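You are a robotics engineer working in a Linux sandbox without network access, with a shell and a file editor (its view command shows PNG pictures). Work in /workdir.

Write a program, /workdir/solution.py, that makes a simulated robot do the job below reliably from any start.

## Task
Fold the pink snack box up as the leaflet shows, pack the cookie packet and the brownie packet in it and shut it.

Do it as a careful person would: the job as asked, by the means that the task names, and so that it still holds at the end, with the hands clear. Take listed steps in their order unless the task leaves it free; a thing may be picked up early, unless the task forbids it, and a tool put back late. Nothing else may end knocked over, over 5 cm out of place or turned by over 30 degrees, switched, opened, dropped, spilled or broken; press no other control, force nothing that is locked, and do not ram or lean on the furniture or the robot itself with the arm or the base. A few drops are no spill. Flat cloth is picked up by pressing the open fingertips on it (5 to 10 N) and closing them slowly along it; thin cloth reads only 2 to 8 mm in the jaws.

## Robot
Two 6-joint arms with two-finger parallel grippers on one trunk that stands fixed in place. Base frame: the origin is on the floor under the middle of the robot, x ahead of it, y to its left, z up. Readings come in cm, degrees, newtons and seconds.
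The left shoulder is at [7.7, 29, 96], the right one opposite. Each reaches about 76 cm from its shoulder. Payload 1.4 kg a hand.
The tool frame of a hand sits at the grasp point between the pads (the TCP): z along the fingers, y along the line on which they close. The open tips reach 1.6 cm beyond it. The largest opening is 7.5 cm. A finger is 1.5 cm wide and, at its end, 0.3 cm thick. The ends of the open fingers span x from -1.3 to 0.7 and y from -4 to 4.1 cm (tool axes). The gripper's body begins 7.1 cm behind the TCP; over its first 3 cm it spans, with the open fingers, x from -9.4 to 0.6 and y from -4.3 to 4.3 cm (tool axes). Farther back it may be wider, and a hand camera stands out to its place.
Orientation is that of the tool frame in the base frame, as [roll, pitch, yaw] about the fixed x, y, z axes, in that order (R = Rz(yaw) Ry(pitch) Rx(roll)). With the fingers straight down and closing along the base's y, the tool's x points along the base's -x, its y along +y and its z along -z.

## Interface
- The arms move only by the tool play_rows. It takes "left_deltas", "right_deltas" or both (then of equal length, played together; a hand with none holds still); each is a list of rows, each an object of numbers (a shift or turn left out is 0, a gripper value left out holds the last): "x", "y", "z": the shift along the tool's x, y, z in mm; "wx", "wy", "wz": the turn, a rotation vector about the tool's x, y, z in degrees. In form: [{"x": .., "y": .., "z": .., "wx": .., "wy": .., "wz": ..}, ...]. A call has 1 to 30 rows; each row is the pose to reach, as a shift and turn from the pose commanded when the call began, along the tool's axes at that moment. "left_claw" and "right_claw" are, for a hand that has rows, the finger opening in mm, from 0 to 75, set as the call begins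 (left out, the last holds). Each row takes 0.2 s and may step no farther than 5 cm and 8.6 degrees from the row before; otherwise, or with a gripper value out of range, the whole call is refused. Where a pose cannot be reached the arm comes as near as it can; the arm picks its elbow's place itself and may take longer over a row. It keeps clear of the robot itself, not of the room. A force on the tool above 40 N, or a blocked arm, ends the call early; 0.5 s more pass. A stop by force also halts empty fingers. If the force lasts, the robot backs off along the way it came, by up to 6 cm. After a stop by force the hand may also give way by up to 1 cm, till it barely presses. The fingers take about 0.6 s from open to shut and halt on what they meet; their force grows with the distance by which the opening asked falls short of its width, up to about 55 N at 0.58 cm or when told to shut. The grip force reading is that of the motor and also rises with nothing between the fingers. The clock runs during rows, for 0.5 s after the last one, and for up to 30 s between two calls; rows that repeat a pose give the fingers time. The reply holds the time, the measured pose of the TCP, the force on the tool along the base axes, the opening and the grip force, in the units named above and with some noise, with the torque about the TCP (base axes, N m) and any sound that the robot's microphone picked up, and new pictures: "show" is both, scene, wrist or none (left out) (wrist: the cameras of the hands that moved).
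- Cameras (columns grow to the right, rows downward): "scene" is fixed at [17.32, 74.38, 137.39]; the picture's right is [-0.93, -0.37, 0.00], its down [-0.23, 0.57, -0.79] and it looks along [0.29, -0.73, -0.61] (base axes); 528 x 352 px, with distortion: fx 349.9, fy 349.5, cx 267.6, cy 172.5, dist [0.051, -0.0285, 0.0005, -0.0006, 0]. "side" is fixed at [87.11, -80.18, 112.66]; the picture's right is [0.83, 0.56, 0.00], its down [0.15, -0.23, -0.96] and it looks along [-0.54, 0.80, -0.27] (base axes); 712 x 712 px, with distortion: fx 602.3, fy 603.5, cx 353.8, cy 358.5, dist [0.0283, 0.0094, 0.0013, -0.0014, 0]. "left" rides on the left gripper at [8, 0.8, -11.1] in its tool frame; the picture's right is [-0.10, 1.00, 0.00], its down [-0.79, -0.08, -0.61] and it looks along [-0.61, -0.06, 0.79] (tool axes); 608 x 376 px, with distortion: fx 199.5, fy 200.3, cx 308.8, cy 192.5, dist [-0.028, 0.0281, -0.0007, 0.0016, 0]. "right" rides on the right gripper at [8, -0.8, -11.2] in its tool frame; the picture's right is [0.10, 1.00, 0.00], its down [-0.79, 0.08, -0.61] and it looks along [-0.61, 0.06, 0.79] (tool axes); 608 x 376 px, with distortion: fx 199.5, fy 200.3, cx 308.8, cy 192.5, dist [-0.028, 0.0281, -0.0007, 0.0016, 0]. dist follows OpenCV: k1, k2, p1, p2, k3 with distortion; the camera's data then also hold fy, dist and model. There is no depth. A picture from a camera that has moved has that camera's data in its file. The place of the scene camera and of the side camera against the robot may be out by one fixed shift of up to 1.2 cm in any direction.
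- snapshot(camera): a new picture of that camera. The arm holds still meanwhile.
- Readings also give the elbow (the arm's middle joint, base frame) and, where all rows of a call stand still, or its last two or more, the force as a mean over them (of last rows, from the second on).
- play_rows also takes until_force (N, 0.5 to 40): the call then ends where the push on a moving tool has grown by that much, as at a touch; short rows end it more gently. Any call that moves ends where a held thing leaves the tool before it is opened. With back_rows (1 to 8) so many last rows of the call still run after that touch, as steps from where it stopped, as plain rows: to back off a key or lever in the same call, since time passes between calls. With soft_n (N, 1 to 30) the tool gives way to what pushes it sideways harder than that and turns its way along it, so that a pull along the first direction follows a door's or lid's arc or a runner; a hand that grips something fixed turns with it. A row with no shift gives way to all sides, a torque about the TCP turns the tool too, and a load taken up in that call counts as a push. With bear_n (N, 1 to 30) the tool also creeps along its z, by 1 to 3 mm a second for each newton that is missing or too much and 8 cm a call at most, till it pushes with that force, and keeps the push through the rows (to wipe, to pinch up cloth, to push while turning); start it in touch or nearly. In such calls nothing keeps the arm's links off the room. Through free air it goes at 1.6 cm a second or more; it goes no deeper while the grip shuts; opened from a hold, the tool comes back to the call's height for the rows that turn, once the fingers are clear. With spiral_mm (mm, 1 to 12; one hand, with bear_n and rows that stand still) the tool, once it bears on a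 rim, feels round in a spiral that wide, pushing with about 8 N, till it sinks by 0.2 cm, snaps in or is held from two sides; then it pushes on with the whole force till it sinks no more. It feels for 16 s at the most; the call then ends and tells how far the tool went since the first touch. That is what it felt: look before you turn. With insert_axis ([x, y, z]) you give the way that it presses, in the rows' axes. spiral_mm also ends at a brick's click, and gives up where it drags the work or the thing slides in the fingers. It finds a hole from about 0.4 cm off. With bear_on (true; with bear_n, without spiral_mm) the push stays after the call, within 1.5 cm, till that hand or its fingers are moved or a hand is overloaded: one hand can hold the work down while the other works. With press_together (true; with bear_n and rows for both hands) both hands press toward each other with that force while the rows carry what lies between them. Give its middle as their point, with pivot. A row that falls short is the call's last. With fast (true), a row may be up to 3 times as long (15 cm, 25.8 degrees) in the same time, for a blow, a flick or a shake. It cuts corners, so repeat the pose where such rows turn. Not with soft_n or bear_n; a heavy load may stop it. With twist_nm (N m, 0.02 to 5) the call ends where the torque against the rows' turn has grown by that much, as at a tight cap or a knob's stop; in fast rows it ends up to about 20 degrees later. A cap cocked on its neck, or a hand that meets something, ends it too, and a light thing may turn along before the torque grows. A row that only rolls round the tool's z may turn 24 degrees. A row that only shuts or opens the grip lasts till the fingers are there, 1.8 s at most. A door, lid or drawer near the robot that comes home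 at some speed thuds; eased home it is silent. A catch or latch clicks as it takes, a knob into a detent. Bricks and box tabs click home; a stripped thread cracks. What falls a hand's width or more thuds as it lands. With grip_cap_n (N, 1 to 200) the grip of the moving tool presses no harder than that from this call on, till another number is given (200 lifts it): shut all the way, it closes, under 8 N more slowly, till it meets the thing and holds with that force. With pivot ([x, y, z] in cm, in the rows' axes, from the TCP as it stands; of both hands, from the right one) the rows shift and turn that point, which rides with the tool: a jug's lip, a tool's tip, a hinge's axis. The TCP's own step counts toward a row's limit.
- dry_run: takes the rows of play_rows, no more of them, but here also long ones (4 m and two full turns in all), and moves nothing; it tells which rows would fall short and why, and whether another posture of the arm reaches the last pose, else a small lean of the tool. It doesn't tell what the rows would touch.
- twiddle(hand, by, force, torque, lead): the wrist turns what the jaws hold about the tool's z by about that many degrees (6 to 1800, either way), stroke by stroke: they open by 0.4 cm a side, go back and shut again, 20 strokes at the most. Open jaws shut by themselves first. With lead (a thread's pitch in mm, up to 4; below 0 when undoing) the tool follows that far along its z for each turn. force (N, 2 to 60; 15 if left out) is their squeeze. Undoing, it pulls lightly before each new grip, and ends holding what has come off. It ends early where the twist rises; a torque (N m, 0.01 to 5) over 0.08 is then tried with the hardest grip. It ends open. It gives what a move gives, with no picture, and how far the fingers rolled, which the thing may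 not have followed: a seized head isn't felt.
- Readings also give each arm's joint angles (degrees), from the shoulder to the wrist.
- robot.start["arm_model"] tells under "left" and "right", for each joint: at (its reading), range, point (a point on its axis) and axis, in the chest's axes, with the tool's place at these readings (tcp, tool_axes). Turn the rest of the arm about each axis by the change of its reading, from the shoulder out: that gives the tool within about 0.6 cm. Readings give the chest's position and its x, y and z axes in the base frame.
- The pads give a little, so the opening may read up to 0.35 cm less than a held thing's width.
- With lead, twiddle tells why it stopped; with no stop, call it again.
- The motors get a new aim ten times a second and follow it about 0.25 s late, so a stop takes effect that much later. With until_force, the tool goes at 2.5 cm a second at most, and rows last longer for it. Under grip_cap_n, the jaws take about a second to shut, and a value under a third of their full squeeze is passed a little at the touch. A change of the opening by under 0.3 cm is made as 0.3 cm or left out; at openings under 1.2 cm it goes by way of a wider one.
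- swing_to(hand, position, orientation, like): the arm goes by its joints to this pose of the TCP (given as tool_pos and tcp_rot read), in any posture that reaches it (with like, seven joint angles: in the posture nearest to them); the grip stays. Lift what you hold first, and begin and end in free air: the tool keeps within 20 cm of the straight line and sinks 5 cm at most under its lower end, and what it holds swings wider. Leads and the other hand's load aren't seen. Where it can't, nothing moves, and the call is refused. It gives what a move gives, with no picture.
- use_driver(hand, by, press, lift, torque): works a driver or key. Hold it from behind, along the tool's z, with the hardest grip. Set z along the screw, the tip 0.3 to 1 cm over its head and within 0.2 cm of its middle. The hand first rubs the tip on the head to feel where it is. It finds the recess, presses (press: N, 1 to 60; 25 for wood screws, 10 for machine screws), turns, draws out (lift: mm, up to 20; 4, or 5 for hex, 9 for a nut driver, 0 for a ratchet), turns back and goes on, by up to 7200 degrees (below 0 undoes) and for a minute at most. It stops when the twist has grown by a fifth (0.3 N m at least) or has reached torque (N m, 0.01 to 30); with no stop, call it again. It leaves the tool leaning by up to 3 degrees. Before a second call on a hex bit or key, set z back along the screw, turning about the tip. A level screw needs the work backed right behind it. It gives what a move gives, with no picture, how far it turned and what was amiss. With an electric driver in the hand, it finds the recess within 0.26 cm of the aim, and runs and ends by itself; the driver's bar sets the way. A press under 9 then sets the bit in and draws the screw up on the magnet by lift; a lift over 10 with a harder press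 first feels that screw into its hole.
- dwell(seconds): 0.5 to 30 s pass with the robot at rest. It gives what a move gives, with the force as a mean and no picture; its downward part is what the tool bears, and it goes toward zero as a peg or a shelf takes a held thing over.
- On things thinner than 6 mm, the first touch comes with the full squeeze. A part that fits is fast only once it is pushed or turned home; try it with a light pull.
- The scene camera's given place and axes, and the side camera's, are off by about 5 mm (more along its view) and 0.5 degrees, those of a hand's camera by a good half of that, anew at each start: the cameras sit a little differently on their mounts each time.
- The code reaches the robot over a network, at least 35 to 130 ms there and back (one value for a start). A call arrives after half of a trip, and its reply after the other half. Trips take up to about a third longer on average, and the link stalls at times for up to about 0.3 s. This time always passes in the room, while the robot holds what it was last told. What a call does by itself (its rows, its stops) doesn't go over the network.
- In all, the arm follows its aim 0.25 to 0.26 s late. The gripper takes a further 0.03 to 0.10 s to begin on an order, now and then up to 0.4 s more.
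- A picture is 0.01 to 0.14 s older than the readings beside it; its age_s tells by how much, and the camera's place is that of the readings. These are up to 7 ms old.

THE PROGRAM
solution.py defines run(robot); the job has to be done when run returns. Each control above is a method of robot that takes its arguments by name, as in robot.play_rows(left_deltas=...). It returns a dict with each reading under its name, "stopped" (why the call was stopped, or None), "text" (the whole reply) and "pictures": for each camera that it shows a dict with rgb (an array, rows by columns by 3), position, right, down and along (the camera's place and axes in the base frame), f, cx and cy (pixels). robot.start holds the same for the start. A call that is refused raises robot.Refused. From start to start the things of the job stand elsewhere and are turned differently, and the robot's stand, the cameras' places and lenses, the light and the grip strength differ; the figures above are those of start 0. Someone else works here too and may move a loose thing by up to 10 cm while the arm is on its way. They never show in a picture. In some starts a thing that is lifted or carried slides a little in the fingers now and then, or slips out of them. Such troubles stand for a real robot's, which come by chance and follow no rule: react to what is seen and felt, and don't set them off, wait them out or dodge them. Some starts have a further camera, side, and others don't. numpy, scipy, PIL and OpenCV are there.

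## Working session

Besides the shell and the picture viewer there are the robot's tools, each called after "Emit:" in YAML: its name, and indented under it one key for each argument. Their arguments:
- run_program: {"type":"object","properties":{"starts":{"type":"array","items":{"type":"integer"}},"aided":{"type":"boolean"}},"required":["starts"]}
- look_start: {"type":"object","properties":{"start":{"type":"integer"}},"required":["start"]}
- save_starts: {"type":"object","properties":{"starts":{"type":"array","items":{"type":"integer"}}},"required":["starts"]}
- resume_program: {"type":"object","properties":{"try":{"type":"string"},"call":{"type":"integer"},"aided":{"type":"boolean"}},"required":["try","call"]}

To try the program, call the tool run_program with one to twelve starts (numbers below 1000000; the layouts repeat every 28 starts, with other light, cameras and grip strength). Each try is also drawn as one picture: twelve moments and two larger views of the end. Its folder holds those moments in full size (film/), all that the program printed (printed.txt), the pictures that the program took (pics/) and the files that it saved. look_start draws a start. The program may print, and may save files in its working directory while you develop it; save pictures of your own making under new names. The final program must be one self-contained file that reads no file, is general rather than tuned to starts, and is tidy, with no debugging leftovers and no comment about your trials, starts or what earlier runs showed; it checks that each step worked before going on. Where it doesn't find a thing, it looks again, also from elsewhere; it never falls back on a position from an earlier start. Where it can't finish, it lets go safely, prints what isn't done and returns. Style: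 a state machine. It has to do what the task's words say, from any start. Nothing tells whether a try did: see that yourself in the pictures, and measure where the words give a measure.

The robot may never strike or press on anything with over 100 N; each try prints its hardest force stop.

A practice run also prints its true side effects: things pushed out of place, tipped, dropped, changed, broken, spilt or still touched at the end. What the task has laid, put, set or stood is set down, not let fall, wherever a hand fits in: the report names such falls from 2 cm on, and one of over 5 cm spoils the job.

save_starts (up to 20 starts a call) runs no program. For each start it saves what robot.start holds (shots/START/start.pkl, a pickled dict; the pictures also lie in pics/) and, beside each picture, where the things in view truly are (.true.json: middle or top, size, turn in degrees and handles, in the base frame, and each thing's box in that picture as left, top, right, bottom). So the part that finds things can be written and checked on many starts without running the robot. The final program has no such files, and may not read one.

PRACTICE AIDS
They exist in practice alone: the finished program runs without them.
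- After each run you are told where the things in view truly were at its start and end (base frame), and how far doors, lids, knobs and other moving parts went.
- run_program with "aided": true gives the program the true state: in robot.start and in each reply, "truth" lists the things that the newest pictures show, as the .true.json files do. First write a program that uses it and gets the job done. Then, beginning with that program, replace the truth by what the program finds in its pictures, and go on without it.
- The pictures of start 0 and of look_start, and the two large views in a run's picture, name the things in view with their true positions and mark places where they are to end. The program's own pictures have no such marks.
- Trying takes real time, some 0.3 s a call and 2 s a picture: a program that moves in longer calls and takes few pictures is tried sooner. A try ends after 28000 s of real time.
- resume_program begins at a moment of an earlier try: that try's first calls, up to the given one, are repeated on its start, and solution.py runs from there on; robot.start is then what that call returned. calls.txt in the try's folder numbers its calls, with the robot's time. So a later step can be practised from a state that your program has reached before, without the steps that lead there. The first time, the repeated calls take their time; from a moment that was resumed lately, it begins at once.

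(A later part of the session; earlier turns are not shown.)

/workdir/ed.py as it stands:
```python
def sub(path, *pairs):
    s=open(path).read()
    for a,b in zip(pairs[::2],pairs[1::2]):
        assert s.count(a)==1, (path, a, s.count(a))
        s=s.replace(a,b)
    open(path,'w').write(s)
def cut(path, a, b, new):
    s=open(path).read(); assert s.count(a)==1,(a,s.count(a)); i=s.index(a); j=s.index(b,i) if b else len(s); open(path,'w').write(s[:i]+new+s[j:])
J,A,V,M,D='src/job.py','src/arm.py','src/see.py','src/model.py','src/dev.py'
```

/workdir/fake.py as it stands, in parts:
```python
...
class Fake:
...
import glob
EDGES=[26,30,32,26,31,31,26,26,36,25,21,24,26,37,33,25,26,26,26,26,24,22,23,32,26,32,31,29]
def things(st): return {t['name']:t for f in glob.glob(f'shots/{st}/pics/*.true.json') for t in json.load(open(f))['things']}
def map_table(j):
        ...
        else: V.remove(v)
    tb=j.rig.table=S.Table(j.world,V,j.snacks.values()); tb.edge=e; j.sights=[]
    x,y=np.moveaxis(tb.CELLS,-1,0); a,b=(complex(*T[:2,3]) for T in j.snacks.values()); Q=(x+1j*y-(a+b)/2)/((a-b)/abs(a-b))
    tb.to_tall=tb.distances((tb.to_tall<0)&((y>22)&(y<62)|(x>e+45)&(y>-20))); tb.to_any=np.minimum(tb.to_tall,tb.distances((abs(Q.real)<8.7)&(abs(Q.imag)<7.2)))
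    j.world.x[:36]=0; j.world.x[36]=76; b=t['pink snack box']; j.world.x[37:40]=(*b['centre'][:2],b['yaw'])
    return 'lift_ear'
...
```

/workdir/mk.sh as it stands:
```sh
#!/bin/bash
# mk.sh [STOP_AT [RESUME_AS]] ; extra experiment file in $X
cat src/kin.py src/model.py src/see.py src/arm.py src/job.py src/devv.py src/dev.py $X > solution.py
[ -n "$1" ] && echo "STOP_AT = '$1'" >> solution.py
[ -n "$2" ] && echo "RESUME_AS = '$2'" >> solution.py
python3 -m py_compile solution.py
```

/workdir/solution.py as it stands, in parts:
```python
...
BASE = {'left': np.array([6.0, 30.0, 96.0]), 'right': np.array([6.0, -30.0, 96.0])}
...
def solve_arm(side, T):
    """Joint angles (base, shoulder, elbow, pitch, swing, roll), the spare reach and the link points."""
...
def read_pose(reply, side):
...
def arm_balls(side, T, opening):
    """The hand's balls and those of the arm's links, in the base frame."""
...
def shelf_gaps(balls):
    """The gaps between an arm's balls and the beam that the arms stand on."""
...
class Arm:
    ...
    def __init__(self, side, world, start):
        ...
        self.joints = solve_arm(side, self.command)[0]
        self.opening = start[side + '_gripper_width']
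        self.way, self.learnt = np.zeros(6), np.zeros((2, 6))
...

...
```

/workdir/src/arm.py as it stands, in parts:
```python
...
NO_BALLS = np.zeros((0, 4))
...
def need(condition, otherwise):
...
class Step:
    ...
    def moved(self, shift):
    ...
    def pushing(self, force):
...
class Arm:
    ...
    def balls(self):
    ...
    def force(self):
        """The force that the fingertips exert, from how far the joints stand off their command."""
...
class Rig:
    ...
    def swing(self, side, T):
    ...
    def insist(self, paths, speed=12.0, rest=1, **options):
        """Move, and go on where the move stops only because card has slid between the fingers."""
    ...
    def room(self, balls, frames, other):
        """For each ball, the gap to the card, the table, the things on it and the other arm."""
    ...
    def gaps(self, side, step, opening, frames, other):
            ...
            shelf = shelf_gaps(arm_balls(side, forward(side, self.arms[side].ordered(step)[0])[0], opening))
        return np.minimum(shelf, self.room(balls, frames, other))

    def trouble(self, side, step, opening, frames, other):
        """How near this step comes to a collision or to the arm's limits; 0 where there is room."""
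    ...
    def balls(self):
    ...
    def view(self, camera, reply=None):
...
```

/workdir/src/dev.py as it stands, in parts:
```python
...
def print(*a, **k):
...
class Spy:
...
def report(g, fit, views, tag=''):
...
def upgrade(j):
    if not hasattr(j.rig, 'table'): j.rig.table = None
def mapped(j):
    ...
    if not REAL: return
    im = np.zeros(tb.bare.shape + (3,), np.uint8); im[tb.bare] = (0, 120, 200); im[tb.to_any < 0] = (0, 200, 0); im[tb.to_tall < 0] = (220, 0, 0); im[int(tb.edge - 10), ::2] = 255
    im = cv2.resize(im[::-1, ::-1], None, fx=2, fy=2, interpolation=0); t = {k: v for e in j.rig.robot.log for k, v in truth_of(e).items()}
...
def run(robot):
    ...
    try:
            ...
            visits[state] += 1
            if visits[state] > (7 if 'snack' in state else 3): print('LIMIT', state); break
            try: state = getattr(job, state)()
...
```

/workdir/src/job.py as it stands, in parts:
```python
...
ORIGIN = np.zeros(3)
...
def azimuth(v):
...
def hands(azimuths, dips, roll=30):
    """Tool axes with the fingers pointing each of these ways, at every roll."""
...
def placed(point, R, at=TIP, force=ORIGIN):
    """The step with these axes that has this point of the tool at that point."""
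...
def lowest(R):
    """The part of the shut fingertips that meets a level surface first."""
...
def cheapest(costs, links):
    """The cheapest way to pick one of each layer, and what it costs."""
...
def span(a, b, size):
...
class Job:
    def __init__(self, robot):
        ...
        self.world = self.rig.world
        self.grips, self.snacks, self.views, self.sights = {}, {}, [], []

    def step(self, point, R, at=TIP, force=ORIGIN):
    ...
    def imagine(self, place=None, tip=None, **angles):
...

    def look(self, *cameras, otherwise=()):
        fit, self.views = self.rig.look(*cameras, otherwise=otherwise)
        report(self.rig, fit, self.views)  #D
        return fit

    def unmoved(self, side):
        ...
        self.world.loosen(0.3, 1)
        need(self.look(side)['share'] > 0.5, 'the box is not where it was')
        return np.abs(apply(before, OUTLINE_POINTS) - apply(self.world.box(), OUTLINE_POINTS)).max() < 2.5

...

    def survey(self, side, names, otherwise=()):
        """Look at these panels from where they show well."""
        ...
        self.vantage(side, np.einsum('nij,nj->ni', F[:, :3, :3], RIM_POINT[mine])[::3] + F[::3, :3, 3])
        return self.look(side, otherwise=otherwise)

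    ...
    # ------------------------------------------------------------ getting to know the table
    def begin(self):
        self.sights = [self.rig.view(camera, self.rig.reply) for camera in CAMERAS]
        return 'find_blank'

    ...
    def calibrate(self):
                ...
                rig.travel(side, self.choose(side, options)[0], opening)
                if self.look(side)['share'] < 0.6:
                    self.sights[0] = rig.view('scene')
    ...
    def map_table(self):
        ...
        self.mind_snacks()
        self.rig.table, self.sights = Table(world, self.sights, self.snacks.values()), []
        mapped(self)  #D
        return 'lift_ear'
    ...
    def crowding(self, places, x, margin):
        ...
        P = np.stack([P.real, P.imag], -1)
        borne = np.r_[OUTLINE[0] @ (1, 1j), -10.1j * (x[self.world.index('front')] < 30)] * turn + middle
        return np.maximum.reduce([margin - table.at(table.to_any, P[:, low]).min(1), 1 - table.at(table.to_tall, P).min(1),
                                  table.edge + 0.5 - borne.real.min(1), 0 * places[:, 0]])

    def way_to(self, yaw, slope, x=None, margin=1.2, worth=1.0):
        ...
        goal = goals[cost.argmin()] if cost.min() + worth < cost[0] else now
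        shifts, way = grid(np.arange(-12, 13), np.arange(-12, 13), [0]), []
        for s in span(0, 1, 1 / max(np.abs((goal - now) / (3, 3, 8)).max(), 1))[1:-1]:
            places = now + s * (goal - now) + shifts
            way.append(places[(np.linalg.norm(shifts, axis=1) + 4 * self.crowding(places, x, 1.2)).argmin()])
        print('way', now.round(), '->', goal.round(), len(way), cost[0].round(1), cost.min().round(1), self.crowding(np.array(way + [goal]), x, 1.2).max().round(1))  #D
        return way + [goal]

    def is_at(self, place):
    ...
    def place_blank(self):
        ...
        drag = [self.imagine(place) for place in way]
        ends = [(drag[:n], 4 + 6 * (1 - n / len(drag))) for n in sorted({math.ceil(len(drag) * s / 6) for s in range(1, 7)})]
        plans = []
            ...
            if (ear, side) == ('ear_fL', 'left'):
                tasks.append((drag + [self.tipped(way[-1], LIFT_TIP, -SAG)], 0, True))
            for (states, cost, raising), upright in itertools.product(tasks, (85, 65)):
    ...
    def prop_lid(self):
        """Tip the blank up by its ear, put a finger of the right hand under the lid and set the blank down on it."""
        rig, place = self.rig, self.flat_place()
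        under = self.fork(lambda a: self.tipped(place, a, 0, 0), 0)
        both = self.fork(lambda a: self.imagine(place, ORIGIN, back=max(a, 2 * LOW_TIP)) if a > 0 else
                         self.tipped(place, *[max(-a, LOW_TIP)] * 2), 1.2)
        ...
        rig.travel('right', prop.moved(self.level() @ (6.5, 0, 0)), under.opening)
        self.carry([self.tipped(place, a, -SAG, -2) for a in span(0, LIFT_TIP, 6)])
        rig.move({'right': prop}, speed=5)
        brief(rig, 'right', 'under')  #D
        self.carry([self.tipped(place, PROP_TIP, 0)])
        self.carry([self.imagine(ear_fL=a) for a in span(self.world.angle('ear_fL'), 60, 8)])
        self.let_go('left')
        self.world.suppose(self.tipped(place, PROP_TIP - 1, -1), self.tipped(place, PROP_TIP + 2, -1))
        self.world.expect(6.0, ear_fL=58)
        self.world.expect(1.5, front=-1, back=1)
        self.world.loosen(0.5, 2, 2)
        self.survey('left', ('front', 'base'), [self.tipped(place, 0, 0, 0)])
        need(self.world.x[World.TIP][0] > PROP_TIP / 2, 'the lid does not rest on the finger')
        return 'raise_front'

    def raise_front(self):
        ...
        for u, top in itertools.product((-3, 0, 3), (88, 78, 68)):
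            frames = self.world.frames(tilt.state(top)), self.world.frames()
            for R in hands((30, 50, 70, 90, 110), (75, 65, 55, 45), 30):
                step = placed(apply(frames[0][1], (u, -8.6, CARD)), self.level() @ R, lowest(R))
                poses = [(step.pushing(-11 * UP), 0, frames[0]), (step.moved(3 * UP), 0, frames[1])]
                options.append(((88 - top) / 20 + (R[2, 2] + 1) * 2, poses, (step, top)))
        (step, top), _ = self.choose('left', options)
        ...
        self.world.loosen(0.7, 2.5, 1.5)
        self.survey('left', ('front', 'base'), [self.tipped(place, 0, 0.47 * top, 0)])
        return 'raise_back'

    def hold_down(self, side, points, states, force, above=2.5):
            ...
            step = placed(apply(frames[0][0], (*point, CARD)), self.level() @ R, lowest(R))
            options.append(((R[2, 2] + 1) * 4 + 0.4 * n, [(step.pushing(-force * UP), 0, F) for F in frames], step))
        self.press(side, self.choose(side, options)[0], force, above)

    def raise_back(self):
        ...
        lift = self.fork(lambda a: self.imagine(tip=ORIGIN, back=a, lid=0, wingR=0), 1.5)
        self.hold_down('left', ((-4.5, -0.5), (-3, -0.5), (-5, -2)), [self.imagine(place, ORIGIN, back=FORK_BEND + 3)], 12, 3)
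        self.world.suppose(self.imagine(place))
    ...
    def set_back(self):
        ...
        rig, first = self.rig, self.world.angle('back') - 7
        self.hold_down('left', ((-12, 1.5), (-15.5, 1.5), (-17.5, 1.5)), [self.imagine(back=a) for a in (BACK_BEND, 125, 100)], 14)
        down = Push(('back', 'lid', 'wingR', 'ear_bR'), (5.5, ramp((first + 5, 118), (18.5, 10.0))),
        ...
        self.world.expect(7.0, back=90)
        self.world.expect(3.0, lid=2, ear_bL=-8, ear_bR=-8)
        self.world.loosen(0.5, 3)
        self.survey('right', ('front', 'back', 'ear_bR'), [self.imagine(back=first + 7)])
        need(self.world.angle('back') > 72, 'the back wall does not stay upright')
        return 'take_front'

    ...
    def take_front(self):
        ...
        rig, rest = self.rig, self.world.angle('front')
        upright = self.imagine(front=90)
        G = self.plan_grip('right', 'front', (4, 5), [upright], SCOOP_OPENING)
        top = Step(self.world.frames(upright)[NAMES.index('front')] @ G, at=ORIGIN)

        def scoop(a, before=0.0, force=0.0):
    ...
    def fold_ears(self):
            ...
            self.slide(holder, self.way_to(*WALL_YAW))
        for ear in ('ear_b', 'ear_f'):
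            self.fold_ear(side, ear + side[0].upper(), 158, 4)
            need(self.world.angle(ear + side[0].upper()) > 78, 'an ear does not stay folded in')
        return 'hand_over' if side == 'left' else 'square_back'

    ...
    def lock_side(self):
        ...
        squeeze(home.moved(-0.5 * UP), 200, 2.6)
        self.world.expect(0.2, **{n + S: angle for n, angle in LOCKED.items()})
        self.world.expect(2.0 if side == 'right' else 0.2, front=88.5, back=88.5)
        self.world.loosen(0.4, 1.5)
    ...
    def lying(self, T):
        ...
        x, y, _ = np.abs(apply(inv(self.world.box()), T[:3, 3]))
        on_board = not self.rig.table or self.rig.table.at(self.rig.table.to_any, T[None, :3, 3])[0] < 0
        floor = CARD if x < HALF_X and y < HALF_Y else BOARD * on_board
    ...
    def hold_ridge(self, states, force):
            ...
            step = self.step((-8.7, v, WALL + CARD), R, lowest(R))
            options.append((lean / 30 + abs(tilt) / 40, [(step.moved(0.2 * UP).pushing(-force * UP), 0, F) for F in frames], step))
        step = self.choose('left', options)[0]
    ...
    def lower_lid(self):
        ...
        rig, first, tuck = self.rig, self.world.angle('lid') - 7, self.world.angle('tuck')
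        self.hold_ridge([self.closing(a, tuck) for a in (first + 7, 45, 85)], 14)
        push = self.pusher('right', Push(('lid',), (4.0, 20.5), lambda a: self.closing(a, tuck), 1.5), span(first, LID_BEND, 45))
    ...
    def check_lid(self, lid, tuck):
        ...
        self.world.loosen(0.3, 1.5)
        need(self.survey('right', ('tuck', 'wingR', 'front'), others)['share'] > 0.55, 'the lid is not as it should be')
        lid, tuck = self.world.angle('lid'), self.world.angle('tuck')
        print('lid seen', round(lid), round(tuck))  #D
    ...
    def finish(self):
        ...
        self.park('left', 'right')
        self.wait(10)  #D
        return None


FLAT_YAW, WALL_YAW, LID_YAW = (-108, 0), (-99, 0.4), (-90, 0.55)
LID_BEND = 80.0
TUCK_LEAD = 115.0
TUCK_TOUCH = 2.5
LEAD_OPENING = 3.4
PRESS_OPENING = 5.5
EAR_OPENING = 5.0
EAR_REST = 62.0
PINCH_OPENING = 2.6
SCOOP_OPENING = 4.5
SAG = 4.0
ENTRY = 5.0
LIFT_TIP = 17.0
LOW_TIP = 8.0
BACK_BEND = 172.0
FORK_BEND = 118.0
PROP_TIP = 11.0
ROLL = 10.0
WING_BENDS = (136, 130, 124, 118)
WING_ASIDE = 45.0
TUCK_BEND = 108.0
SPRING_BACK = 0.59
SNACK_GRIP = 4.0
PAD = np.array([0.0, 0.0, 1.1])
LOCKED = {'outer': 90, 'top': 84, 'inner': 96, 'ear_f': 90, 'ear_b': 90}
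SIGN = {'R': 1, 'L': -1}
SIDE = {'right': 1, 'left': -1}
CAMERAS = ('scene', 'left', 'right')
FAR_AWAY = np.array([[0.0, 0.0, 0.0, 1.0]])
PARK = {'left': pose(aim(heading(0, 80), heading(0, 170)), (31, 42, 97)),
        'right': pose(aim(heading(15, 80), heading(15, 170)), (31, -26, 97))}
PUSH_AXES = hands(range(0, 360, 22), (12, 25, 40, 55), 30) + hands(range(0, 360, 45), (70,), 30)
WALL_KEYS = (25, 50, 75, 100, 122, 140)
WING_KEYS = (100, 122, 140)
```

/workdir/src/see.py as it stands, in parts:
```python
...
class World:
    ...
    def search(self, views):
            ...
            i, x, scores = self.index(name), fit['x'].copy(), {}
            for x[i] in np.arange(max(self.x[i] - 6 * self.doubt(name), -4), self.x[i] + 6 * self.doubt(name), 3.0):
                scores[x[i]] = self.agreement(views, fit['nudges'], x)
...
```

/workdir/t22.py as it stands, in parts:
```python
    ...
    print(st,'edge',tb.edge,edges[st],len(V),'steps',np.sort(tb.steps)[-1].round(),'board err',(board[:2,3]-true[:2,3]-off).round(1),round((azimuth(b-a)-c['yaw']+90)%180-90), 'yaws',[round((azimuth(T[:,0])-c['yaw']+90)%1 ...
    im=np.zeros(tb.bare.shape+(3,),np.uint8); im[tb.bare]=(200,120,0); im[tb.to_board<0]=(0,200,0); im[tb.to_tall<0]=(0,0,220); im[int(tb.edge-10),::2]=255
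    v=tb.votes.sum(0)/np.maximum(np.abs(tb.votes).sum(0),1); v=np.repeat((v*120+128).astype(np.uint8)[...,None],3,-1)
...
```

View /workdir/v/a.png

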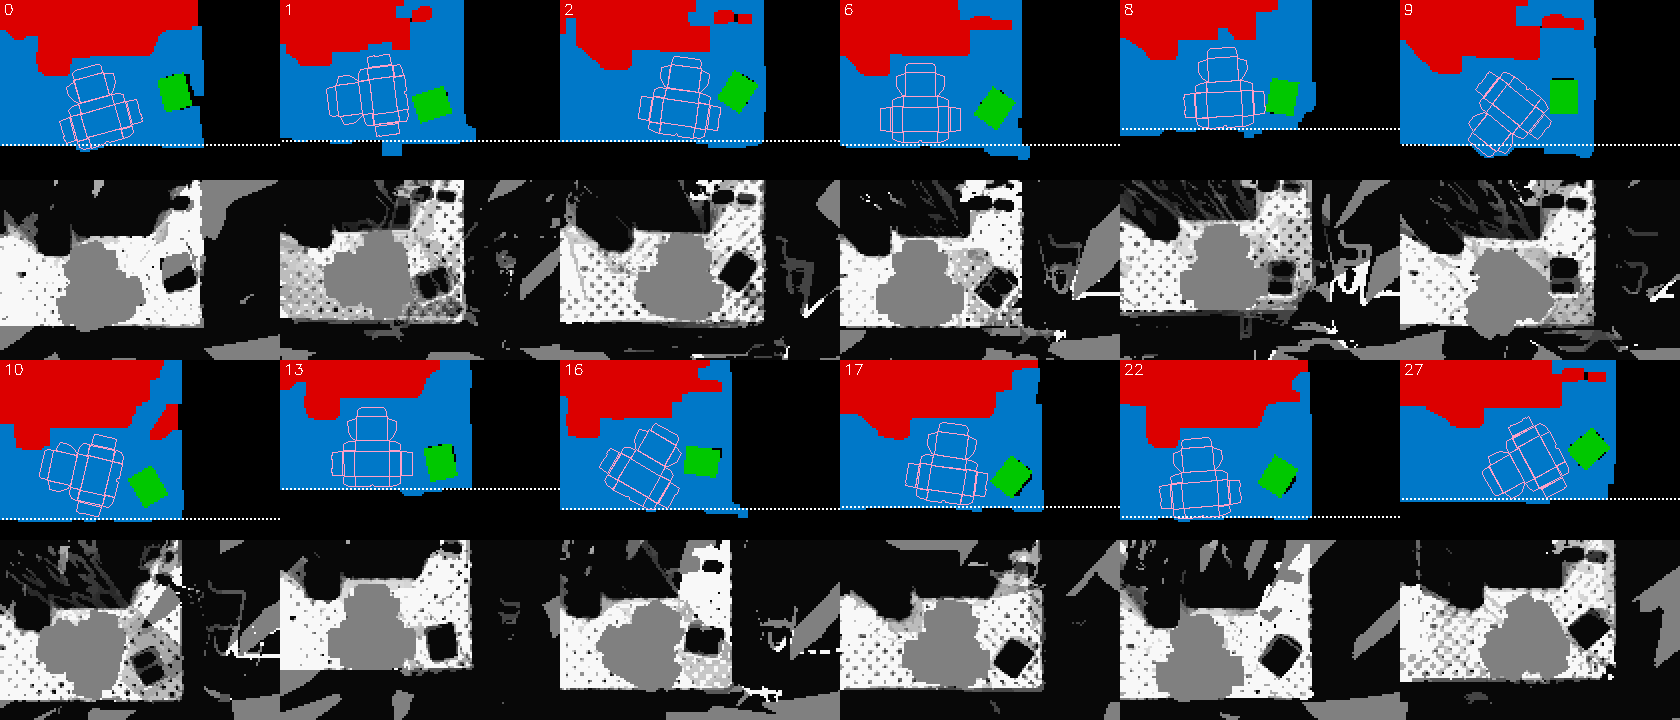

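```bash
cd /workdir && python3 - <<'EOF'
from ed import *
sub(J, """        self.rig.table, self.sights = Table(world, self.sights, self.snacks.values()), []
""", """        a, b = (T[:3, 3] for T in self.snacks.values())
        self.rig.table, self.sights = Table(world, self.sights, pose(rot(UP, azimuth(b - a)), (a + b) / 2)), []
""",
"""        borne = np.r_[OUTLINE[0] @ (1, 1j), -10.1j * (x[self.world.index('front')] < 30)] * turn + middle
        return np.maximum.reduce([margin - table.at(table.to_any, P[:, low]).min(1), 1 - table.at(table.to_tall, P).min(1),
                                  table.edge + 0.5 - borne.real.min(1), 0 * places[:, 0]])
""", """        flat = x[self.world.index('front')] < 30
        borne = np.r_[OUTLINE[0] @ (1, 1j), np.array([-8.5 - 7.5j, -11.8j, 8.5 - 7.5j]) * flat] * turn + middle
        return np.maximum.reduce([margin - table.at(table.to_board, P[:, low]).min(1), 1 - table.at(table.to_tall, P).min(1),
                                  2 * (table.edge + 0.5 - borne.real.min(1)), 0 * places[:, 0]])
""",
"""        shifts, way = grid(np.arange(-12, 13), np.arange(-12, 13), [0]), []
        for s in span(0, 1, 1 / max(np.abs((goal - now) / (3, 3, 8)).max(), 1))[1:-1]:
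            places = now + s * (goal - now) + shifts
            way.append(places[(np.linalg.norm(shifts, axis=1) + 4 * self.crowding(places, x, 1.2)).argmin()])
        print('way', now.round(), '->', goal.round(), len(way), cost[0].round(1), cost.min().round(1), self.crowding(np.array(way + [goal]), x, 1.2).max().round(1))  #D
        return way + [goal]
""", """        print('way', now.round(), '->', goal.round(), cost[0].round(1), cost.min().round(1))  #D
        return self.way(goal, x)

    def way(self, goal, x):
        \"\"\"Places that lead a box so folded from where it is to this goal, round what is in the way.\"\"\"
        now, shifts = x[World.PLACE], grid(*[np.arange(-12, 13, 1.5)] * 2, [0])
        stages = span(0, 1, 1 / max(np.abs((goal - now) / (2, 2, 4)).max(), 1))
        layers = [now + s * (goal - now) + (shifts if 0 < s < 1 else np.zeros((1, 3))) for s in stages]
        chain, _ = cheapest([3 * self.crowding(places, x, 1.5) ** 2 for places in layers],
                            [(cdist(a[:, :2], b[:, :2]) / 3) ** 2 for a, b in zip(layers, layers[1:])])
        way = [places[i] for places, i in zip(layers, chain)][1:]
        if self.crowding(np.array(way), x, 1.2).max() > 0.5: print('crowded', self.crowding(np.array(way), x, 1.2).round(1))  #D
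        return way
""",
"self.rig.table.at(self.rig.table.to_any, T[None, :3, 3])[0] < 0", "self.rig.table.at(self.rig.table.to_board, T[None, :3, 3])[0] < 0",
"""            frames = self.world.frames(tilt.state(top)), self.world.frames()
            for R in hands((30, 50, 70, 90, 110), (75, 65, 55, 45), 30):
                step = placed(apply(frames[0][1], (u, -8.6, CARD)), self.level() @ R, lowest(R))
                poses = [(step.pushing(-11 * UP), 0, frames[0]), (step.moved(3 * UP), 0, frames[1])]
""", """            sweep = [self.world.frames(tilt.state(a)) for a in span(top, PROP_TIP, 8)]
            for R in hands((30, 50, 70, 90, 110), (75, 65, 55, 45), 30):
                step = placed(apply(sweep[0][1], (u, -8.6, CARD)), self.level() @ R, lowest(R))
                poses = [(step.pushing(-11 * UP), 0, sweep), (step.moved(3 * UP), 0, self.world.frames())]
""",
"[(step.pushing(-force * UP), 0, F) for F in frames], step))\n        self.press", "[(step.pushing(-force * UP), 0, frames)], step))\n        self.press",
"[self.imagine(place, ORIGIN, back=FORK_BEND + 3)], 12, 3)", "[self.imagine(place, ORIGIN, back=a) for a in span(FORK_BEND + 3, 10, 8)], 12, 3)",
"[self.imagine(back=a) for a in (BACK_BEND, 125, 100)], 14)", "[self.imagine(back=a) for a in span(first, BACK_BEND, 6)], 14)",
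"[(step.moved(0.2 * UP).pushing(-force * UP), 0, F) for F in frames], step))", "[(step.moved(0.2 * UP).pushing(-force * UP), 0, frames)], step))",
"[self.closing(a, tuck) for a in (first + 7, 45, 85)]", "[self.closing(a, tuck) for a in span(first + 7, 85, 10)]",
"""        self.world.expect(3.0, lid=2, ear_bL=-8, ear_bR=-8)
""", """        self.world.expect(3.0, lid=2)
        self.world.expect(8.0, ear_bL=-22, ear_bR=-22)
""")
sub(V, "np.arange(max(self.x[i] - 6 * self.doubt(name), -4),", "np.arange(max(self.x[i] - 6 * self.doubt(name), min(self.x[i] - 20, -4)),")
sub(D, "im[tb.to_any < 0]", "im[tb.to_board < 0]")
sub('fake.py', """    tb=j.rig.table=S.Table(j.world,V,j.snacks.values()); tb.edge=e; j.sights=[]
    x,y=np.moveaxis(tb.CELLS,-1,0); a,b=(complex(*T[:2,3]) for T in j.snacks.values()); Q=(x+1j*y-(a+b)/2)/((a-b)/abs(a-b))
    tb.to_tall=tb.distances((tb.to_tall<0)&((y>22)&(y<62)|(x>e+45)&(y>-20))); tb.to_any=np.minimum(tb.to_tall,tb.distances((abs(Q.real)<8.7)&(abs(Q.imag)<7.2)))
""", """    a,b=(T[:3,3] for T in j.snacks.values())
    tb=j.rig.table=S.Table(j.world,V,S.pose(S.rot(S.UP,S.azimuth(b-a)),(a+b)/2)); print('edge seen',tb.edge,e); tb.edge=e; j.sights=[]
    x,y=np.moveaxis(tb.CELLS,-1,0)
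    tb.to_tall=tb.distances((tb.to_tall<0)&((y>22)&(y<62)|(x>e+43)&(y>-20)))
    if os.path.exists(f'fk/table{st}.pkl'): tb.edge,tb.to_tall=pickle.load(open(f'fk/table{st}.pkl','rb'))
""", "EDGES=[26,30,32,26,", "EDGES=[26,30,30,26,")
sub('t22.py', "    im=np.zeros", "    pickle.dump((tb.edge,tb.to_tall),open(f'fk/table{st}.pkl','wb'))\n    im=np.zeros")
EOF
./mk.sh; python3 t22.py >/dev/null; cat fkall.sh; ./mk.sh raise_front; cat > t23.py <<'EOF'
import sys
from bench import *
st=int(sys.argv[1]); os.environ['ST']=str(st)
f=Fake(st); j=S.Job(S.Spy(f)); j.begin(); j.find_blank(); j.map_table(); j.world.expect(1,ear_fL=58); j.park('left','right')
j.rig.table.edge
x0=j.world.x.copy(); k=NAMES.index('ear_fL')
print('start',x0[37:40],'edge',j.rig.table.edge)
for yaw in (-96,-104,-112,-120):
  for X in (36,39,42,45):
    line=f'{yaw} x{X}: '
    for Y in (14,18,22,26,30):
        pl=np.array([X,Y,yaw],float); best=(99,)
        for up in (85,65):
            xs=[j.imagine(pl),j.tipped(pl,LIFT_TIP,-SAG)]
            for x in xs: x[j.world.index('ear_fL')]=up
            Fs=[j.world.frames(x) for x in xs]
            for G,_,_,lean in j.pinches('ear_fL',(4.3,),(-8.9,),range(-40,31,10)):
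                c=max(j.rig.trouble('left',F[k]@G,0.3,F,FAR_AWAY) for F in Fs); best=min(best,(c,lean,up))
        line+=f"{best[0]:4.1f}({best[1]:3d},{best[2]}) c{j.crowding(pl[None],j.world.x,1.2)[0]:3.1f} | "
    print(line)
EOF
python3 t23.py 16
```

```text
#!/bin/bash
# kinematic dry runs of the given layouts, from a frozen copy; results in fk/N.txt
mkdir -p fk; cat src/kin.py src/model.py src/see.py src/arm.py src/job.py src/devv.py src/dev.py > fk/solution.py; cp fake.py fk/; ln -sfn ../shots fk/shots
cd fk; for s in "$@"; do OMP_NUM_THREADS=1 OPENBLAS_NUM_THREADS=1 nice -n 19 python3 fake.py $s > $s.txt 2>&1; done
edge seen 25.0 26
start [  41.1   29.8 -121. ] edge 25.0
-96 x36:  0.3( 30,85) c6.5 |  0.3( 30,85) c3.2 |  0.3( 30,85) c2.5 |  0.3( 30,85) c2.5 |  0.3( 30,85) c2.5 | 
-96 x39:  0.3( 10,65) c6.4 |  0.3( 10,65) c4.5 |  0.3( 10,65) c1.3 |  0.3( 10,65) c0.2 |  0.3( 10,65) c0.0 | 
-96 x42:  0.2(  0,85) c7.7 |  0.2(  0,85) c4.8 |  0.2(  0,85) c3.8 |  0.2(  0,85) c2.2 |  0.2(  0,85) c0.8 | 
-96 x45:  0.2(-30,65) c7.8 |  0.2(-30,65) c7.4 |  0.2(-30,65) c5.7 |  0.2(-30,65) c3.8 |  0.2(-40,85) c3.8 | 
-104 x36:  0.3( 10,65) c7.7 |  0.3( 10,65) c5.7 |  0.3( 10,65) c1.9 |  0.3( 10,65) c1.9 |  0.3( 10,65) c1.9 | 
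-104 x39:  0.2(  0,65) c7.0 |  0.2(  0,65) c5.1 |  0.2(  0,65) c1.8 |  0.2(  0,65) c0.0 |  0.2(  0,65) c0.0 | 
-104 x42:  0.2(-30,65) c7.5 |  0.2(-30,65) c5.3 |  0.2(-30,65) c2.0 |  0.2(-30,85) c0.9 |  0.2(-40,85) c0.9 | 
-104 x45:  0.2(-30,85) c7.4 |  0.2(-30,85) c5.5 |  0.2(-30,85) c4.2 |  0.2(-40,85) c3.9 |  0.2(-40,85) c3.9 | 
-112 x36:  0.2(  0,65) c7.4 |  0.2(  0,65) c7.4 |  0.2(  0,65) c4.5 |  0.2(  0,65) c0.9 |  0.2(  0,65) c0.9 | 
-112 x39:  0.2(-30,65) c7.6 |  0.2(-30,65) c7.1 |  0.2(-30,65) c4.0 |  0.2(-40,85) c0.1 |  0.2(-40,85) c0.0 | 
-112 x42:  0.2(-30,65) c7.1 |  0.2(-30,65) c5.5 |  0.2(-40,85) c3.0 |  0.2(-40,85) c0.4 |  0.2(-40,85) c0.4 | 
-112 x45:  0.2(-40,85) c7.7 |  0.2(-40,85) c6.1 |  0.2(-40,85) c3.4 |  0.2(-40,85) c3.4 |  0.2(-40,85) c3.4 | 
-120 x36:  0.2(-30,65) c7.5 |  0.2(-30,65) c7.8 |  0.2(-30,65) c6.1 |  0.2(-30,65) c2.8 |  0.2(-20,65) c0.5 | 
-120 x39:  0.2(-30,65) c7.7 |  0.2(-40,85) c7.7 |  0.2(-40,85) c6.2 |  0.2(-40,85) c2.3 |  0.2(-40,85) c0.0 | 
-120 x42:  0.2(-40,85) c7.7 |  0.2(-40,85) c7.1 |  0.2(-40,85) c5.1 |  0.2(-40,85) c1.8 |  0.2(-40,85) c0.0 | 
-120 x45:  0.2(-40,85) c7.6 |  0.2(-40,85) c5.7 |  0.2(-40,85) c4.0 |  0.2(-40,85) c2.3 |  0.2(-40,85) c2.3 | 
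```

```bash
cd /workdir && cat > t24.py <<'EOF'
import sys, pickle, glob, numpy as np, solution as S
from solution import *
for f in sorted(glob.glob('runs/0[23]*/log.pkl')):
    if int(f[5:8])<int(sys.argv[1]): continue
    L=pickle.load(open(f,'rb')); low=(9,)
    for e in L:
        if 'time' not in e or 'cmd' not in e: continue
        for h in BASE:
            T=read_pose(e,h); b=arm_balls(h,T,e[h+'_gripper_width']); g=shelf_gaps(b); c=arm_balls(h,e['cmd'][h],0); gc=shelf_gaps(c)
            if f'{h} hand out of reach' in e['text']:
                print(f[5:-8],e['n'],h,'read',g.min().round(1),g.argmin(),b[g.argmin()].round(1),'cmd',gc.min().round(1),gc.argmin(),solve_arm(h,T)[0].round(),e['text'].split('can:')[1][:90].replace('\n',' '))
            else: low=min(low,(gc.min().round(1),e['n'],h,int(gc.argmin()),tuple(c[gc.argmin()].round(1).tolist())))
    print('   lowest ok',f[5:-8],low)
EOF
python3 t24.py 30
```

```text
   lowest ok 030_start25 (9,)
   lowest ok 031_start25 (np.float64(-0.1), 294, 'right', 72, (18.2, -3.4, 94.8, 3.8))
   lowest ok 032_start25 (9,)
033_start25 274 left read 17.6 71 [36.   3.4 88.9  1.7] cmd 18.2 71 [-38.  29.  98.  27. 143. -57.]  row 18 (row 18: the arm would meet the other arm; short by 0.2 cm and 6.0 degrees) right_
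   lowest ok 033_start25 (np.float64(8.1), 307, 'right', 74, (28.1, -5.9, 94.9, 3.8))
   lowest ok 034_start0 (np.float64(1.9), 29, 'left', 71, (20.3, 27.8, 91.2, 1.7))
   lowest ok 034_start1 (np.float64(3.8), 90, 'left', 72, (23.7, 28.3, 94.3, 3.8))
034_start10 120 right read -0.2 71 [18.2 14.6 85.   1.7] cmd -0.9 71 [72. 59. 61. 26. 79. 16.]  row 11 (row 11: the arm would meet the robot's body; short by 0.3 cm and 1.0 degrees) rig
   lowest ok 034_start10 (np.float64(0.8), 66, 'left', 71, (19.0, 8.6, 92.6, 1.7))
   lowest ok 034_start13 (np.float64(2.7), 55, 'left', 73, (20.7, 31.5, 96.6, 3.8))
034_start16 51 left read -0.0 71 [18.4 40.7 82.9  1.7] cmd -0.6 66 [ 37.  13. 146.   7.  44.  35.]  row 1 (row 1: the arm would meet the robot's body; short by 0.4 cm and 4.0 degrees) right
   lowest ok 034_start16 (np.float64(-0.3), 52, 'left', 71, (18.1, 40.6, 82.5, 1.7))
   lowest ok 034_start17 (np.float64(1.8), 56, 'left', 71, (20.2, 28.9, 89.0, 1.7))
   lowest ok 034_start2 (np.float64(2.7), 62, 'left', 72, (22.9, 10.1, 93.6, 3.8))
   lowest ok 034_start22 (np.float64(2.0), 46, 'left', 71, (20.4, 46.6, 91.0, 1.7))
   lowest ok 034_start27 (np.float64(1.4), 84, 'left', 60, (19.5, 10.1, 79.9, 1.6))
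   lowest ok 034_start6 (np.float64(2.0), 65, 'left', 51, (20.3, 23.2, 82.3, 1.6))
   lowest ok 034_start8 (np.float64(5.0), 52, 'left', 71, (23.4, 34.5, 88.8, 1.7))
   lowest ok 034_start9 (np.float64(1.1), 66, 'left', 71, (19.4, 7.4, 92.3, 1.7))
```

```bash
cd /workdir && python3 - <<'EOF'
from ed import *
sub(A, "        return np.minimum(shelf, self.room(balls, frames, other))", "        return np.minimum.reduce([shelf, 2 * shelf - 1.6, self.room(balls, frames, other)])")
sub(J, "ends = [(drag[:n], 4 + 6 * (1 - n / len(drag)))", "ends = [(drag[:n], 2.5 + 6 * (1 - n / len(drag)))",
"""        self.grips, self.snacks, self.views, self.sights = {}, {}, [], []
""", """        self.grips, self.snacks, self.views, self.sights, self.locked = {}, {}, [], [], []
""",
"""    def look(self, *cameras, otherwise=()):
        fit, self.views = self.rig.look(*cameras, otherwise=otherwise)
        report(self.rig, fit, self.views)  #D
        return fit
""", """    def look(self, *cameras, otherwise=(), least=0.4):
        \"\"\"Bring the estimate up to date; gives the share of the box's edges that show where they should.\"\"\"
        fit, self.views = self.rig.look(*cameras, otherwise=otherwise)
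        report(self.rig, fit, self.views)  #D
        need(fit['share'] >= least or fit['seen'].sum() < 25, 'the box is not as it should be')
        return fit['share']
""",
"        need(self.look(side)['share'] > 0.5, 'the box is not where it was')\n", "        self.look(side, least=0.5)\n",
"""    def survey(self, side, names, otherwise=()):""", """    def survey(self, side, names, otherwise=(), least=0.4):""",
"        return self.look(side, otherwise=otherwise)", "        return self.look(side, otherwise=otherwise, least=least)",
"if self.look(side)['share'] < 0.6:", "if self.look(side, least=0) < 0.6:",
"""        need(self.survey('right', ('tuck', 'wingR', 'front'), others)['share'] > 0.55, 'the lid is not as it should be')
""", """        self.survey('right', ('tuck', 'wingR', 'front'), others, 0.55)
""",
"tasks.append((drag + [self.tipped(way[-1], LIFT_TIP, -SAG)], 0, True))", "tasks.append((drag + [self.tipped(way[-1], LIFT_TIP, self.world.angle('front') - SAG)], 0, True))",
"""        rig, place = self.rig, self.flat_place()
        under = self.fork(lambda a: self.tipped(place, a, 0, 0), 0)
""", """        rig, place, front = self.rig, self.flat_place(), self.world.angle('front')
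        under = self.fork(lambda a: self.tipped(place, a, front, 0), 0)
""",
"self.tipped(place, a, -SAG, -2) for a in span(0, LIFT_TIP, 6)", "self.tipped(place, a, front - SAG, -2) for a in span(0, LIFT_TIP, 6)",
"self.carry([self.tipped(place, PROP_TIP, 0)])", "self.carry([self.tipped(place, PROP_TIP, front)])",
"""        self.world.suppose(self.tipped(place, PROP_TIP - 1, -1), self.tipped(place, PROP_TIP + 2, -1))
        self.world.expect(6.0, ear_fL=58)
        self.world.expect(1.5, front=-1, back=1)
        self.world.loosen(0.5, 2, 2)
        self.survey('left', ('front', 'base'), [self.tipped(place, 0, 0, 0)])
        need(self.world.x[World.TIP][0] > PROP_TIP / 2, 'the lid does not rest on the finger')
        return 'raise_front'
""", """        self.world.suppose(self.tipped(place, PROP_TIP - 1, front - 1), self.tipped(place, PROP_TIP + 2, front - 1))
        self.world.expect(6.0, ear_fL=58)
        self.world.expect(1.5, front=front - 1, back=1)
        self.world.loosen(0.5, 2, 2)
        self.survey('left', ('front', 'base'), [self.tipped(place, 0, front, 0)])
        need(self.world.x[World.TIP][0] > PROP_TIP / 2, 'the lid does not rest on the finger')
        return 'raise_front' if front < 22 else 'raise_back'
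""",
"""        self.survey('left', ('front', 'base'), [self.tipped(place, 0, 0.47 * top, 0)])
        return 'raise_back'
""", """        self.survey('left', ('front', 'base'), [self.tipped(place, 0, 0.47 * top, 0), self.tipped(place, LOW_TIP, 0)])
        need(self.world.angle('front') > 22, 'the front wall has not risen')
        need(self.world.x[World.TIP][0] > LOW_TIP / 3, 'the lid has come off the finger')
        return 'raise_back'
""",
"self.hold_down('left', ((-12, 1.5), (-15.5, 1.5), (-17.5, 1.5)), [", "self.hold_down('left', FLAP_POINTS, [",
"""        need(self.world.angle('back') > 72, 'the back wall does not stay upright')
""", """        need(self.world.angle('back') > 80, 'the back wall does not stay upright')
""",
"""        upright = self.imagine(front=90)
""", """        upright = self.imagine(front=90)
        if not rig.arms['left'].goal.force.any():
            self.hold_down('left', FLAP_POINTS, [self.world.x, upright], 14)
""",
"""        for ear in ('ear_b', 'ear_f'):
            self.fold_ear(side, ear + side[0].upper(), 158, 4)
            need(self.world.angle(ear + side[0].upper()) > 78, 'an ear does not stay folded in')
""", """        for ear in ('ear_b' + side[0].upper(), 'ear_f' + side[0].upper()):
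            for _ in range(2):
                if self.world.angle(ear) < EAR_DONE:
                    self.fold_ear(side, ear, 158, 4)
            need(self.world.angle(ear) > EAR_DONE - 5, 'an ear does not stay folded in')
""",
"""        self.world.expect(0.2, **{n + S: angle for n, angle in LOCKED.items()})
""", """        self.locked.append(S)
        self.world.expect(0.2, **{n + S: angle for n, angle in LOCKED.items()})
""",
"""        self.wait(10)  #D
        return None
""", """        self.wait(10)  #D
        return None

    # ------------------------------------------------------------ after a setback
    def withdraw(self):
        \"\"\"Let go of the box and take both hands away from it.\"\"\"
        rig = self.rig
        for side, arm in rig.arms.items():
            if not arm.in_step:
                rig.swing(side, arm.goal.T)
        rig.insist({side: arm.goal.pushing(ORIGIN) for side, arm in rig.arms.items()})
        for side, arm in rig.arms.items():
            if side in self.grips or rig.room(arm.balls(), self.world.frames(), FAR_AWAY).min() < 1.5:
                self.let_go(side, opening=max(arm.opening, 2.5) if side in self.grips else arm.opening, back=5)
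            arm.load = NO_BALLS
        self.world.level()
        self.park(*BASE)

    def take_stock(self):
        \"\"\"Let go, look at the box afresh and go on with the first thing that is still to be done.\"\"\"
        world = self.world
        self.withdraw()
        if not self.rig.table:
            return 'begin'
        fixed = [n + S for n in LOCKED for S in self.locked] + ['front', 'back'] * bool(self.locked)
        last = ['lid', 'tuck', 'wingL', 'wingR'] if len(self.locked) == 2 else ['outerL', 'outerR']
        loose = [n for n in HINGES if n not in fixed and (n in last + ['front', 'back'] or abs(world.angle(n)) > 8)]
        world.expect(10.0, **{n: min(world.angle(n), 95) for n in loose})
        world.loosen(2.0, 6)
        self.look('scene', least=0)
        world.expect(6.0, **{n: world.angle(n) for n in loose})
        for side in ('right', 'left'):
            world.loosen(0.5, 2)
            self.survey(side, ('base', 'front', 'back'), least=0.55)
            self.park(side)
        return self.next_step()

    def next_step(self):
        angle = self.world.angle
        print('stock', {n: round(angle(n)) for n in HINGES if abs(angle(n)) > 5})  #D
        if len(self.locked) == 2:
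            if min(angle('wingL'), angle('wingR')) < 50:
                return 'place_box'
            return 'crease_wings' if min(angle('wingL'), angle('wingR'), angle('tuck') + 35) < 80 and angle('lid') < 30 else 'lower_lid'
        if self.locked:
            self.take('right', 'outerR', self.plan_grip('right', 'outerR', (-2, 0), [self.world.x, self.rolled(-1)], PINCH_OPENING))
            self.hold('right')
            return 'fold_side'
        if angle('back') < 45:
            return 'place_blank' if max(angle('ear_fL'), angle('ear_fR')) > 35 else 'lift_ear'
        return 'set_back' if angle('back') < 82 and max(angle('ear_bL'), angle('ear_bR')) < 45 else 'take_front'
""",
"EAR_REST = 62.0\n", "EAR_REST = 62.0\nEAR_DONE = 80.0\nFLAP_POINTS = ((-12, 1.5), (-15.5, 1.5), (-17.5, 1.5))\n",
"""    def begin(self):
        self.sights = [self.rig.view(camera, self.rig.reply) for camera in CAMERAS]
""", """    def begin(self):
        self.sights = [self.rig.view(camera, self.rig.reply if camera in self.rig.reply.get('pictures', ()) else None) for camera in CAMERAS]
""")
sub(D, "if visits[state] > (7 if 'snack' in state else 3)", "if visits[state] > (7 if 'snack' in state else 4)")
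sub(D, "    if not hasattr(j.rig, 'table'): j.rig.table = None", "    j.__dict__.setdefault('locked', [])")
EOF
./mk.sh; (./fkall.sh 16 1 > /dev/null 2>&1 &) ; sleep 1; cd fk; timeout 400 env OMP_NUM_THREADS=1 OPENBLAS_NUM_THREADS=1 python3 fake.py 10 > 10.txt 2>&1; cd ..; sleep 60; for s in 16 10 1; do echo "--- $s"; grep -v "^==" fk/$s.txt | cut -c1-170; done
```

```text
--- 16
edge seen 25.0 26
plan_ear ('ear_fL', 'left') 0.37 [ 0.12  0.   -0.99] holder [ 5.26 -8.39  0.42] [ 0.21  0.49 -0.85]
way [  41.   30. -121.] -> [  38.   25. -108.] 21.3 9.4
 plan place_blank l cost 1.7 worst 0/7 1.5 strain 0.0 ball 71 gap 0.6 shelf [ 49  20 145   9  25  58]
place ear_fL left [0.77 0.64 0.  ] 65 True 4 4 1.72
 plan prop_lid r cost 11.1 worst 12/30 2.9 strain 0.1 ball 20 gap -0.4 other [ 28  77  42  17 140  48]
call 52 arms gap 30.5 table 3.5 shelf 0.4 packets 2.3
call 61 arms gap 23.9 table 4.7 shelf 8.6 packets 0.5
call 62 arms gap 21.7 table 4.7 shelf 11.4 packets 0.5
call 65 arms gap 18.9 table 4.7 shelf 4.8 packets 0.5
call 66 arms gap 19.2 table 4.7 shelf 9.6 packets 0.5
 plan raise_back r cost 5.1 worst 0/16 3.7 strain 0.6 ball 20 gap -0.5 other [ 27  80  38  17 144  51]
way [  38.   25. -108.] -> [  36.   11. -104.] 18.9 6.0
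 plan fold_ear r cost 5.4 worst 0/29 2.3 strain 0.0 ball 11 gap -0.8 other [ 26  63  58  59 125 -30]
call 131 arms gap 17.0 table 5.7 shelf 12.0 packets -0.1
call 132 arms gap 6.8 table 2.2 shelf 5.0 packets 0.2
way [  36.   11. -104.] -> [ 38.  19. -92.] 6.2 4.4
 plan fold_side r cost 27.3 worst 6/7 26.6 strain 0.0 ball 71 gap -3.2 shelf [ 30  15 157 -29  95  52]
side Roll(flap='innerR', place=0, tilt=22, camera=-1, lean=22) 32
call 150 arms gap 14.3 table 7.1 shelf -0.3 packets 6.5
call 152 arms gap 25.7 table 7.1 shelf -0.3 packets 15.3
call 153 arms gap 26.4 table 5.3 shelf -0.3 packets 15.3
call 154 arms gap 22.9 table 4.9 shelf 0.2 packets 11.3
171   >> click click
side Roll(flap='innerL', place=-1, tilt=22, camera=-1, lean=22) 50
195   >> click click
way [ 38.  19. -92.] -> [ 38.  18. -80.] 8.1 3.4
 plan plan_snack l cost 3.4 worst 2/4 1.9 strain 0.0 ball 44 gap -0.2 wingR [-37  46  71  39 110 -21]
 plan plan_snack r cost 4.5 worst 2/4 4.1 strain 0.0 ball 44 gap -0.8 wingR [42 50 65 40 62 46]
way [ 38.  19. -92.] -> [ 37.  20. -76.] 23.0 5.4
slid 0.0
slid 0.0
call 244 arms gap 35.2 table 6.7 shelf 9.2 packets 0.4
way [ 37.  20. -76.] -> [ 37.  20. -76.] 5.1 2.9
{'wingL': 130, 'wingR': 118}
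{'left': Roll(flap='wingL', place=17.5, tilt=-29, camera=1, lean=0), 'right': Roll(flap='wingR', place=19.0, tilt=-20, camera=-1, lean=0)}
tuck [[-0.41 -0.91  0.  ]
 [ 3.   27.25  0.13]] 25 -8
lid seen 50 64
lead [ 0.    0.53 -0.85] [1. 0. 0.] 3
lid seen 89 90
time 584 calls 331
--- 10
edge seen 20.0 21
 plan plan_ear l cost 1.8 worst 0/3 1.4 strain 1.4 ball 0 gap 0.4 ear_fR [-12  75  35  77  70 -89]
plan_ear ('ear_fL', 'left') 1.05 [ 0.12  0.   -0.99] holder [ 5.4  -3.29  0.73] [ 0.02  0.67 -0.74]
way [ 43.  21. -13.] -> [  36.   23. -108.] 260.8 10.5
place ear_fL left [ 0.87 -0.5   0.  ] 85 True 24 24 0.31
way [  36.   23. -108.] -> [ 37.  26. -88.] 17.8 10.6
 plan plan_grip l cost 1.4 worst 0/3 1.3 strain 0.0 ball 16 gap -0.4 ear_fL [ 28  30 129  39  59 -59]
 plan fold_ear r cost 16.9 worst 0/29 14.5 strain 0.0 ball 71 gap -1.9 table [ 34  77  44  31 151 -89]
call 129 arms gap 8.8 table 0.2 shelf 11.4 packets 5.8
call 131 arms gap 21.1 table -1.9 shelf 11.4 packets 6.7
call 132 arms gap 5.8 table -0.9 shelf 11.4 packets 3.0
way [ 37.  26. -88.] -> [ 38.  17. -92.] 10.2 3.1
side Roll(flap='innerR', place=0, tilt=22, camera=-1, lean=22) 40
171   >> click click
side Roll(flap='innerL', place=-1, tilt=22, camera=-1, lean=22) 50
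195   >> click click
way [ 38.  17. -92.] -> [ 38.  16. -80.] 6.2 2.5
slid 0.0
slid 0.0
call 243 arms gap 20.7 table 5.0 shelf 9.2 packets 0.4
way [ 38.  16. -80.] -> [ 38.  16. -80.] 2.2 1.9
{'wingL': 136, 'wingR': 118}
{'left': Roll(flap='wingL', place=19.0, tilt=-20, camera=1, lean=0), 'right': Roll(flap='wingR', place=19.0, tilt=-20, camera=-1, lean=0)}
tuck [[-0.59 -0.81  0.  ]
 [-3.   27.25  0.13]] 25 -8
lid seen 50 64
lead [ 0.    0.53 -0.85] [1. 0. 0.] 0.5
lid seen 89 90
time 585 calls 331
--- 1
edge seen 30.0 30
plan_ear ('ear_fL', 'right') 1.86 [ 0.11  0.5  -0.86] holder [ 2.57 -0.75  0.4 ] [ 0.12 -0.17 -0.98]
way [52. 18.  7.] -> [  42.   22. -108.] 384.5 10.2
 plan place_blank l cost 1.4 worst 18/20 1.4 strain 1.4 ball 0 gap 1.2 ear_fL [ -21   31  141  -36   78 -113]
place ear_fL left [ 0.87 -0.5   0.  ] 85 True 29 29 1.39
call 54 left slack 0.5 [12. 56. 67. 87. 78. 44.]
call 55 left slack 0.5 [ 9. 54. 61. 87. 79. 37.]
```

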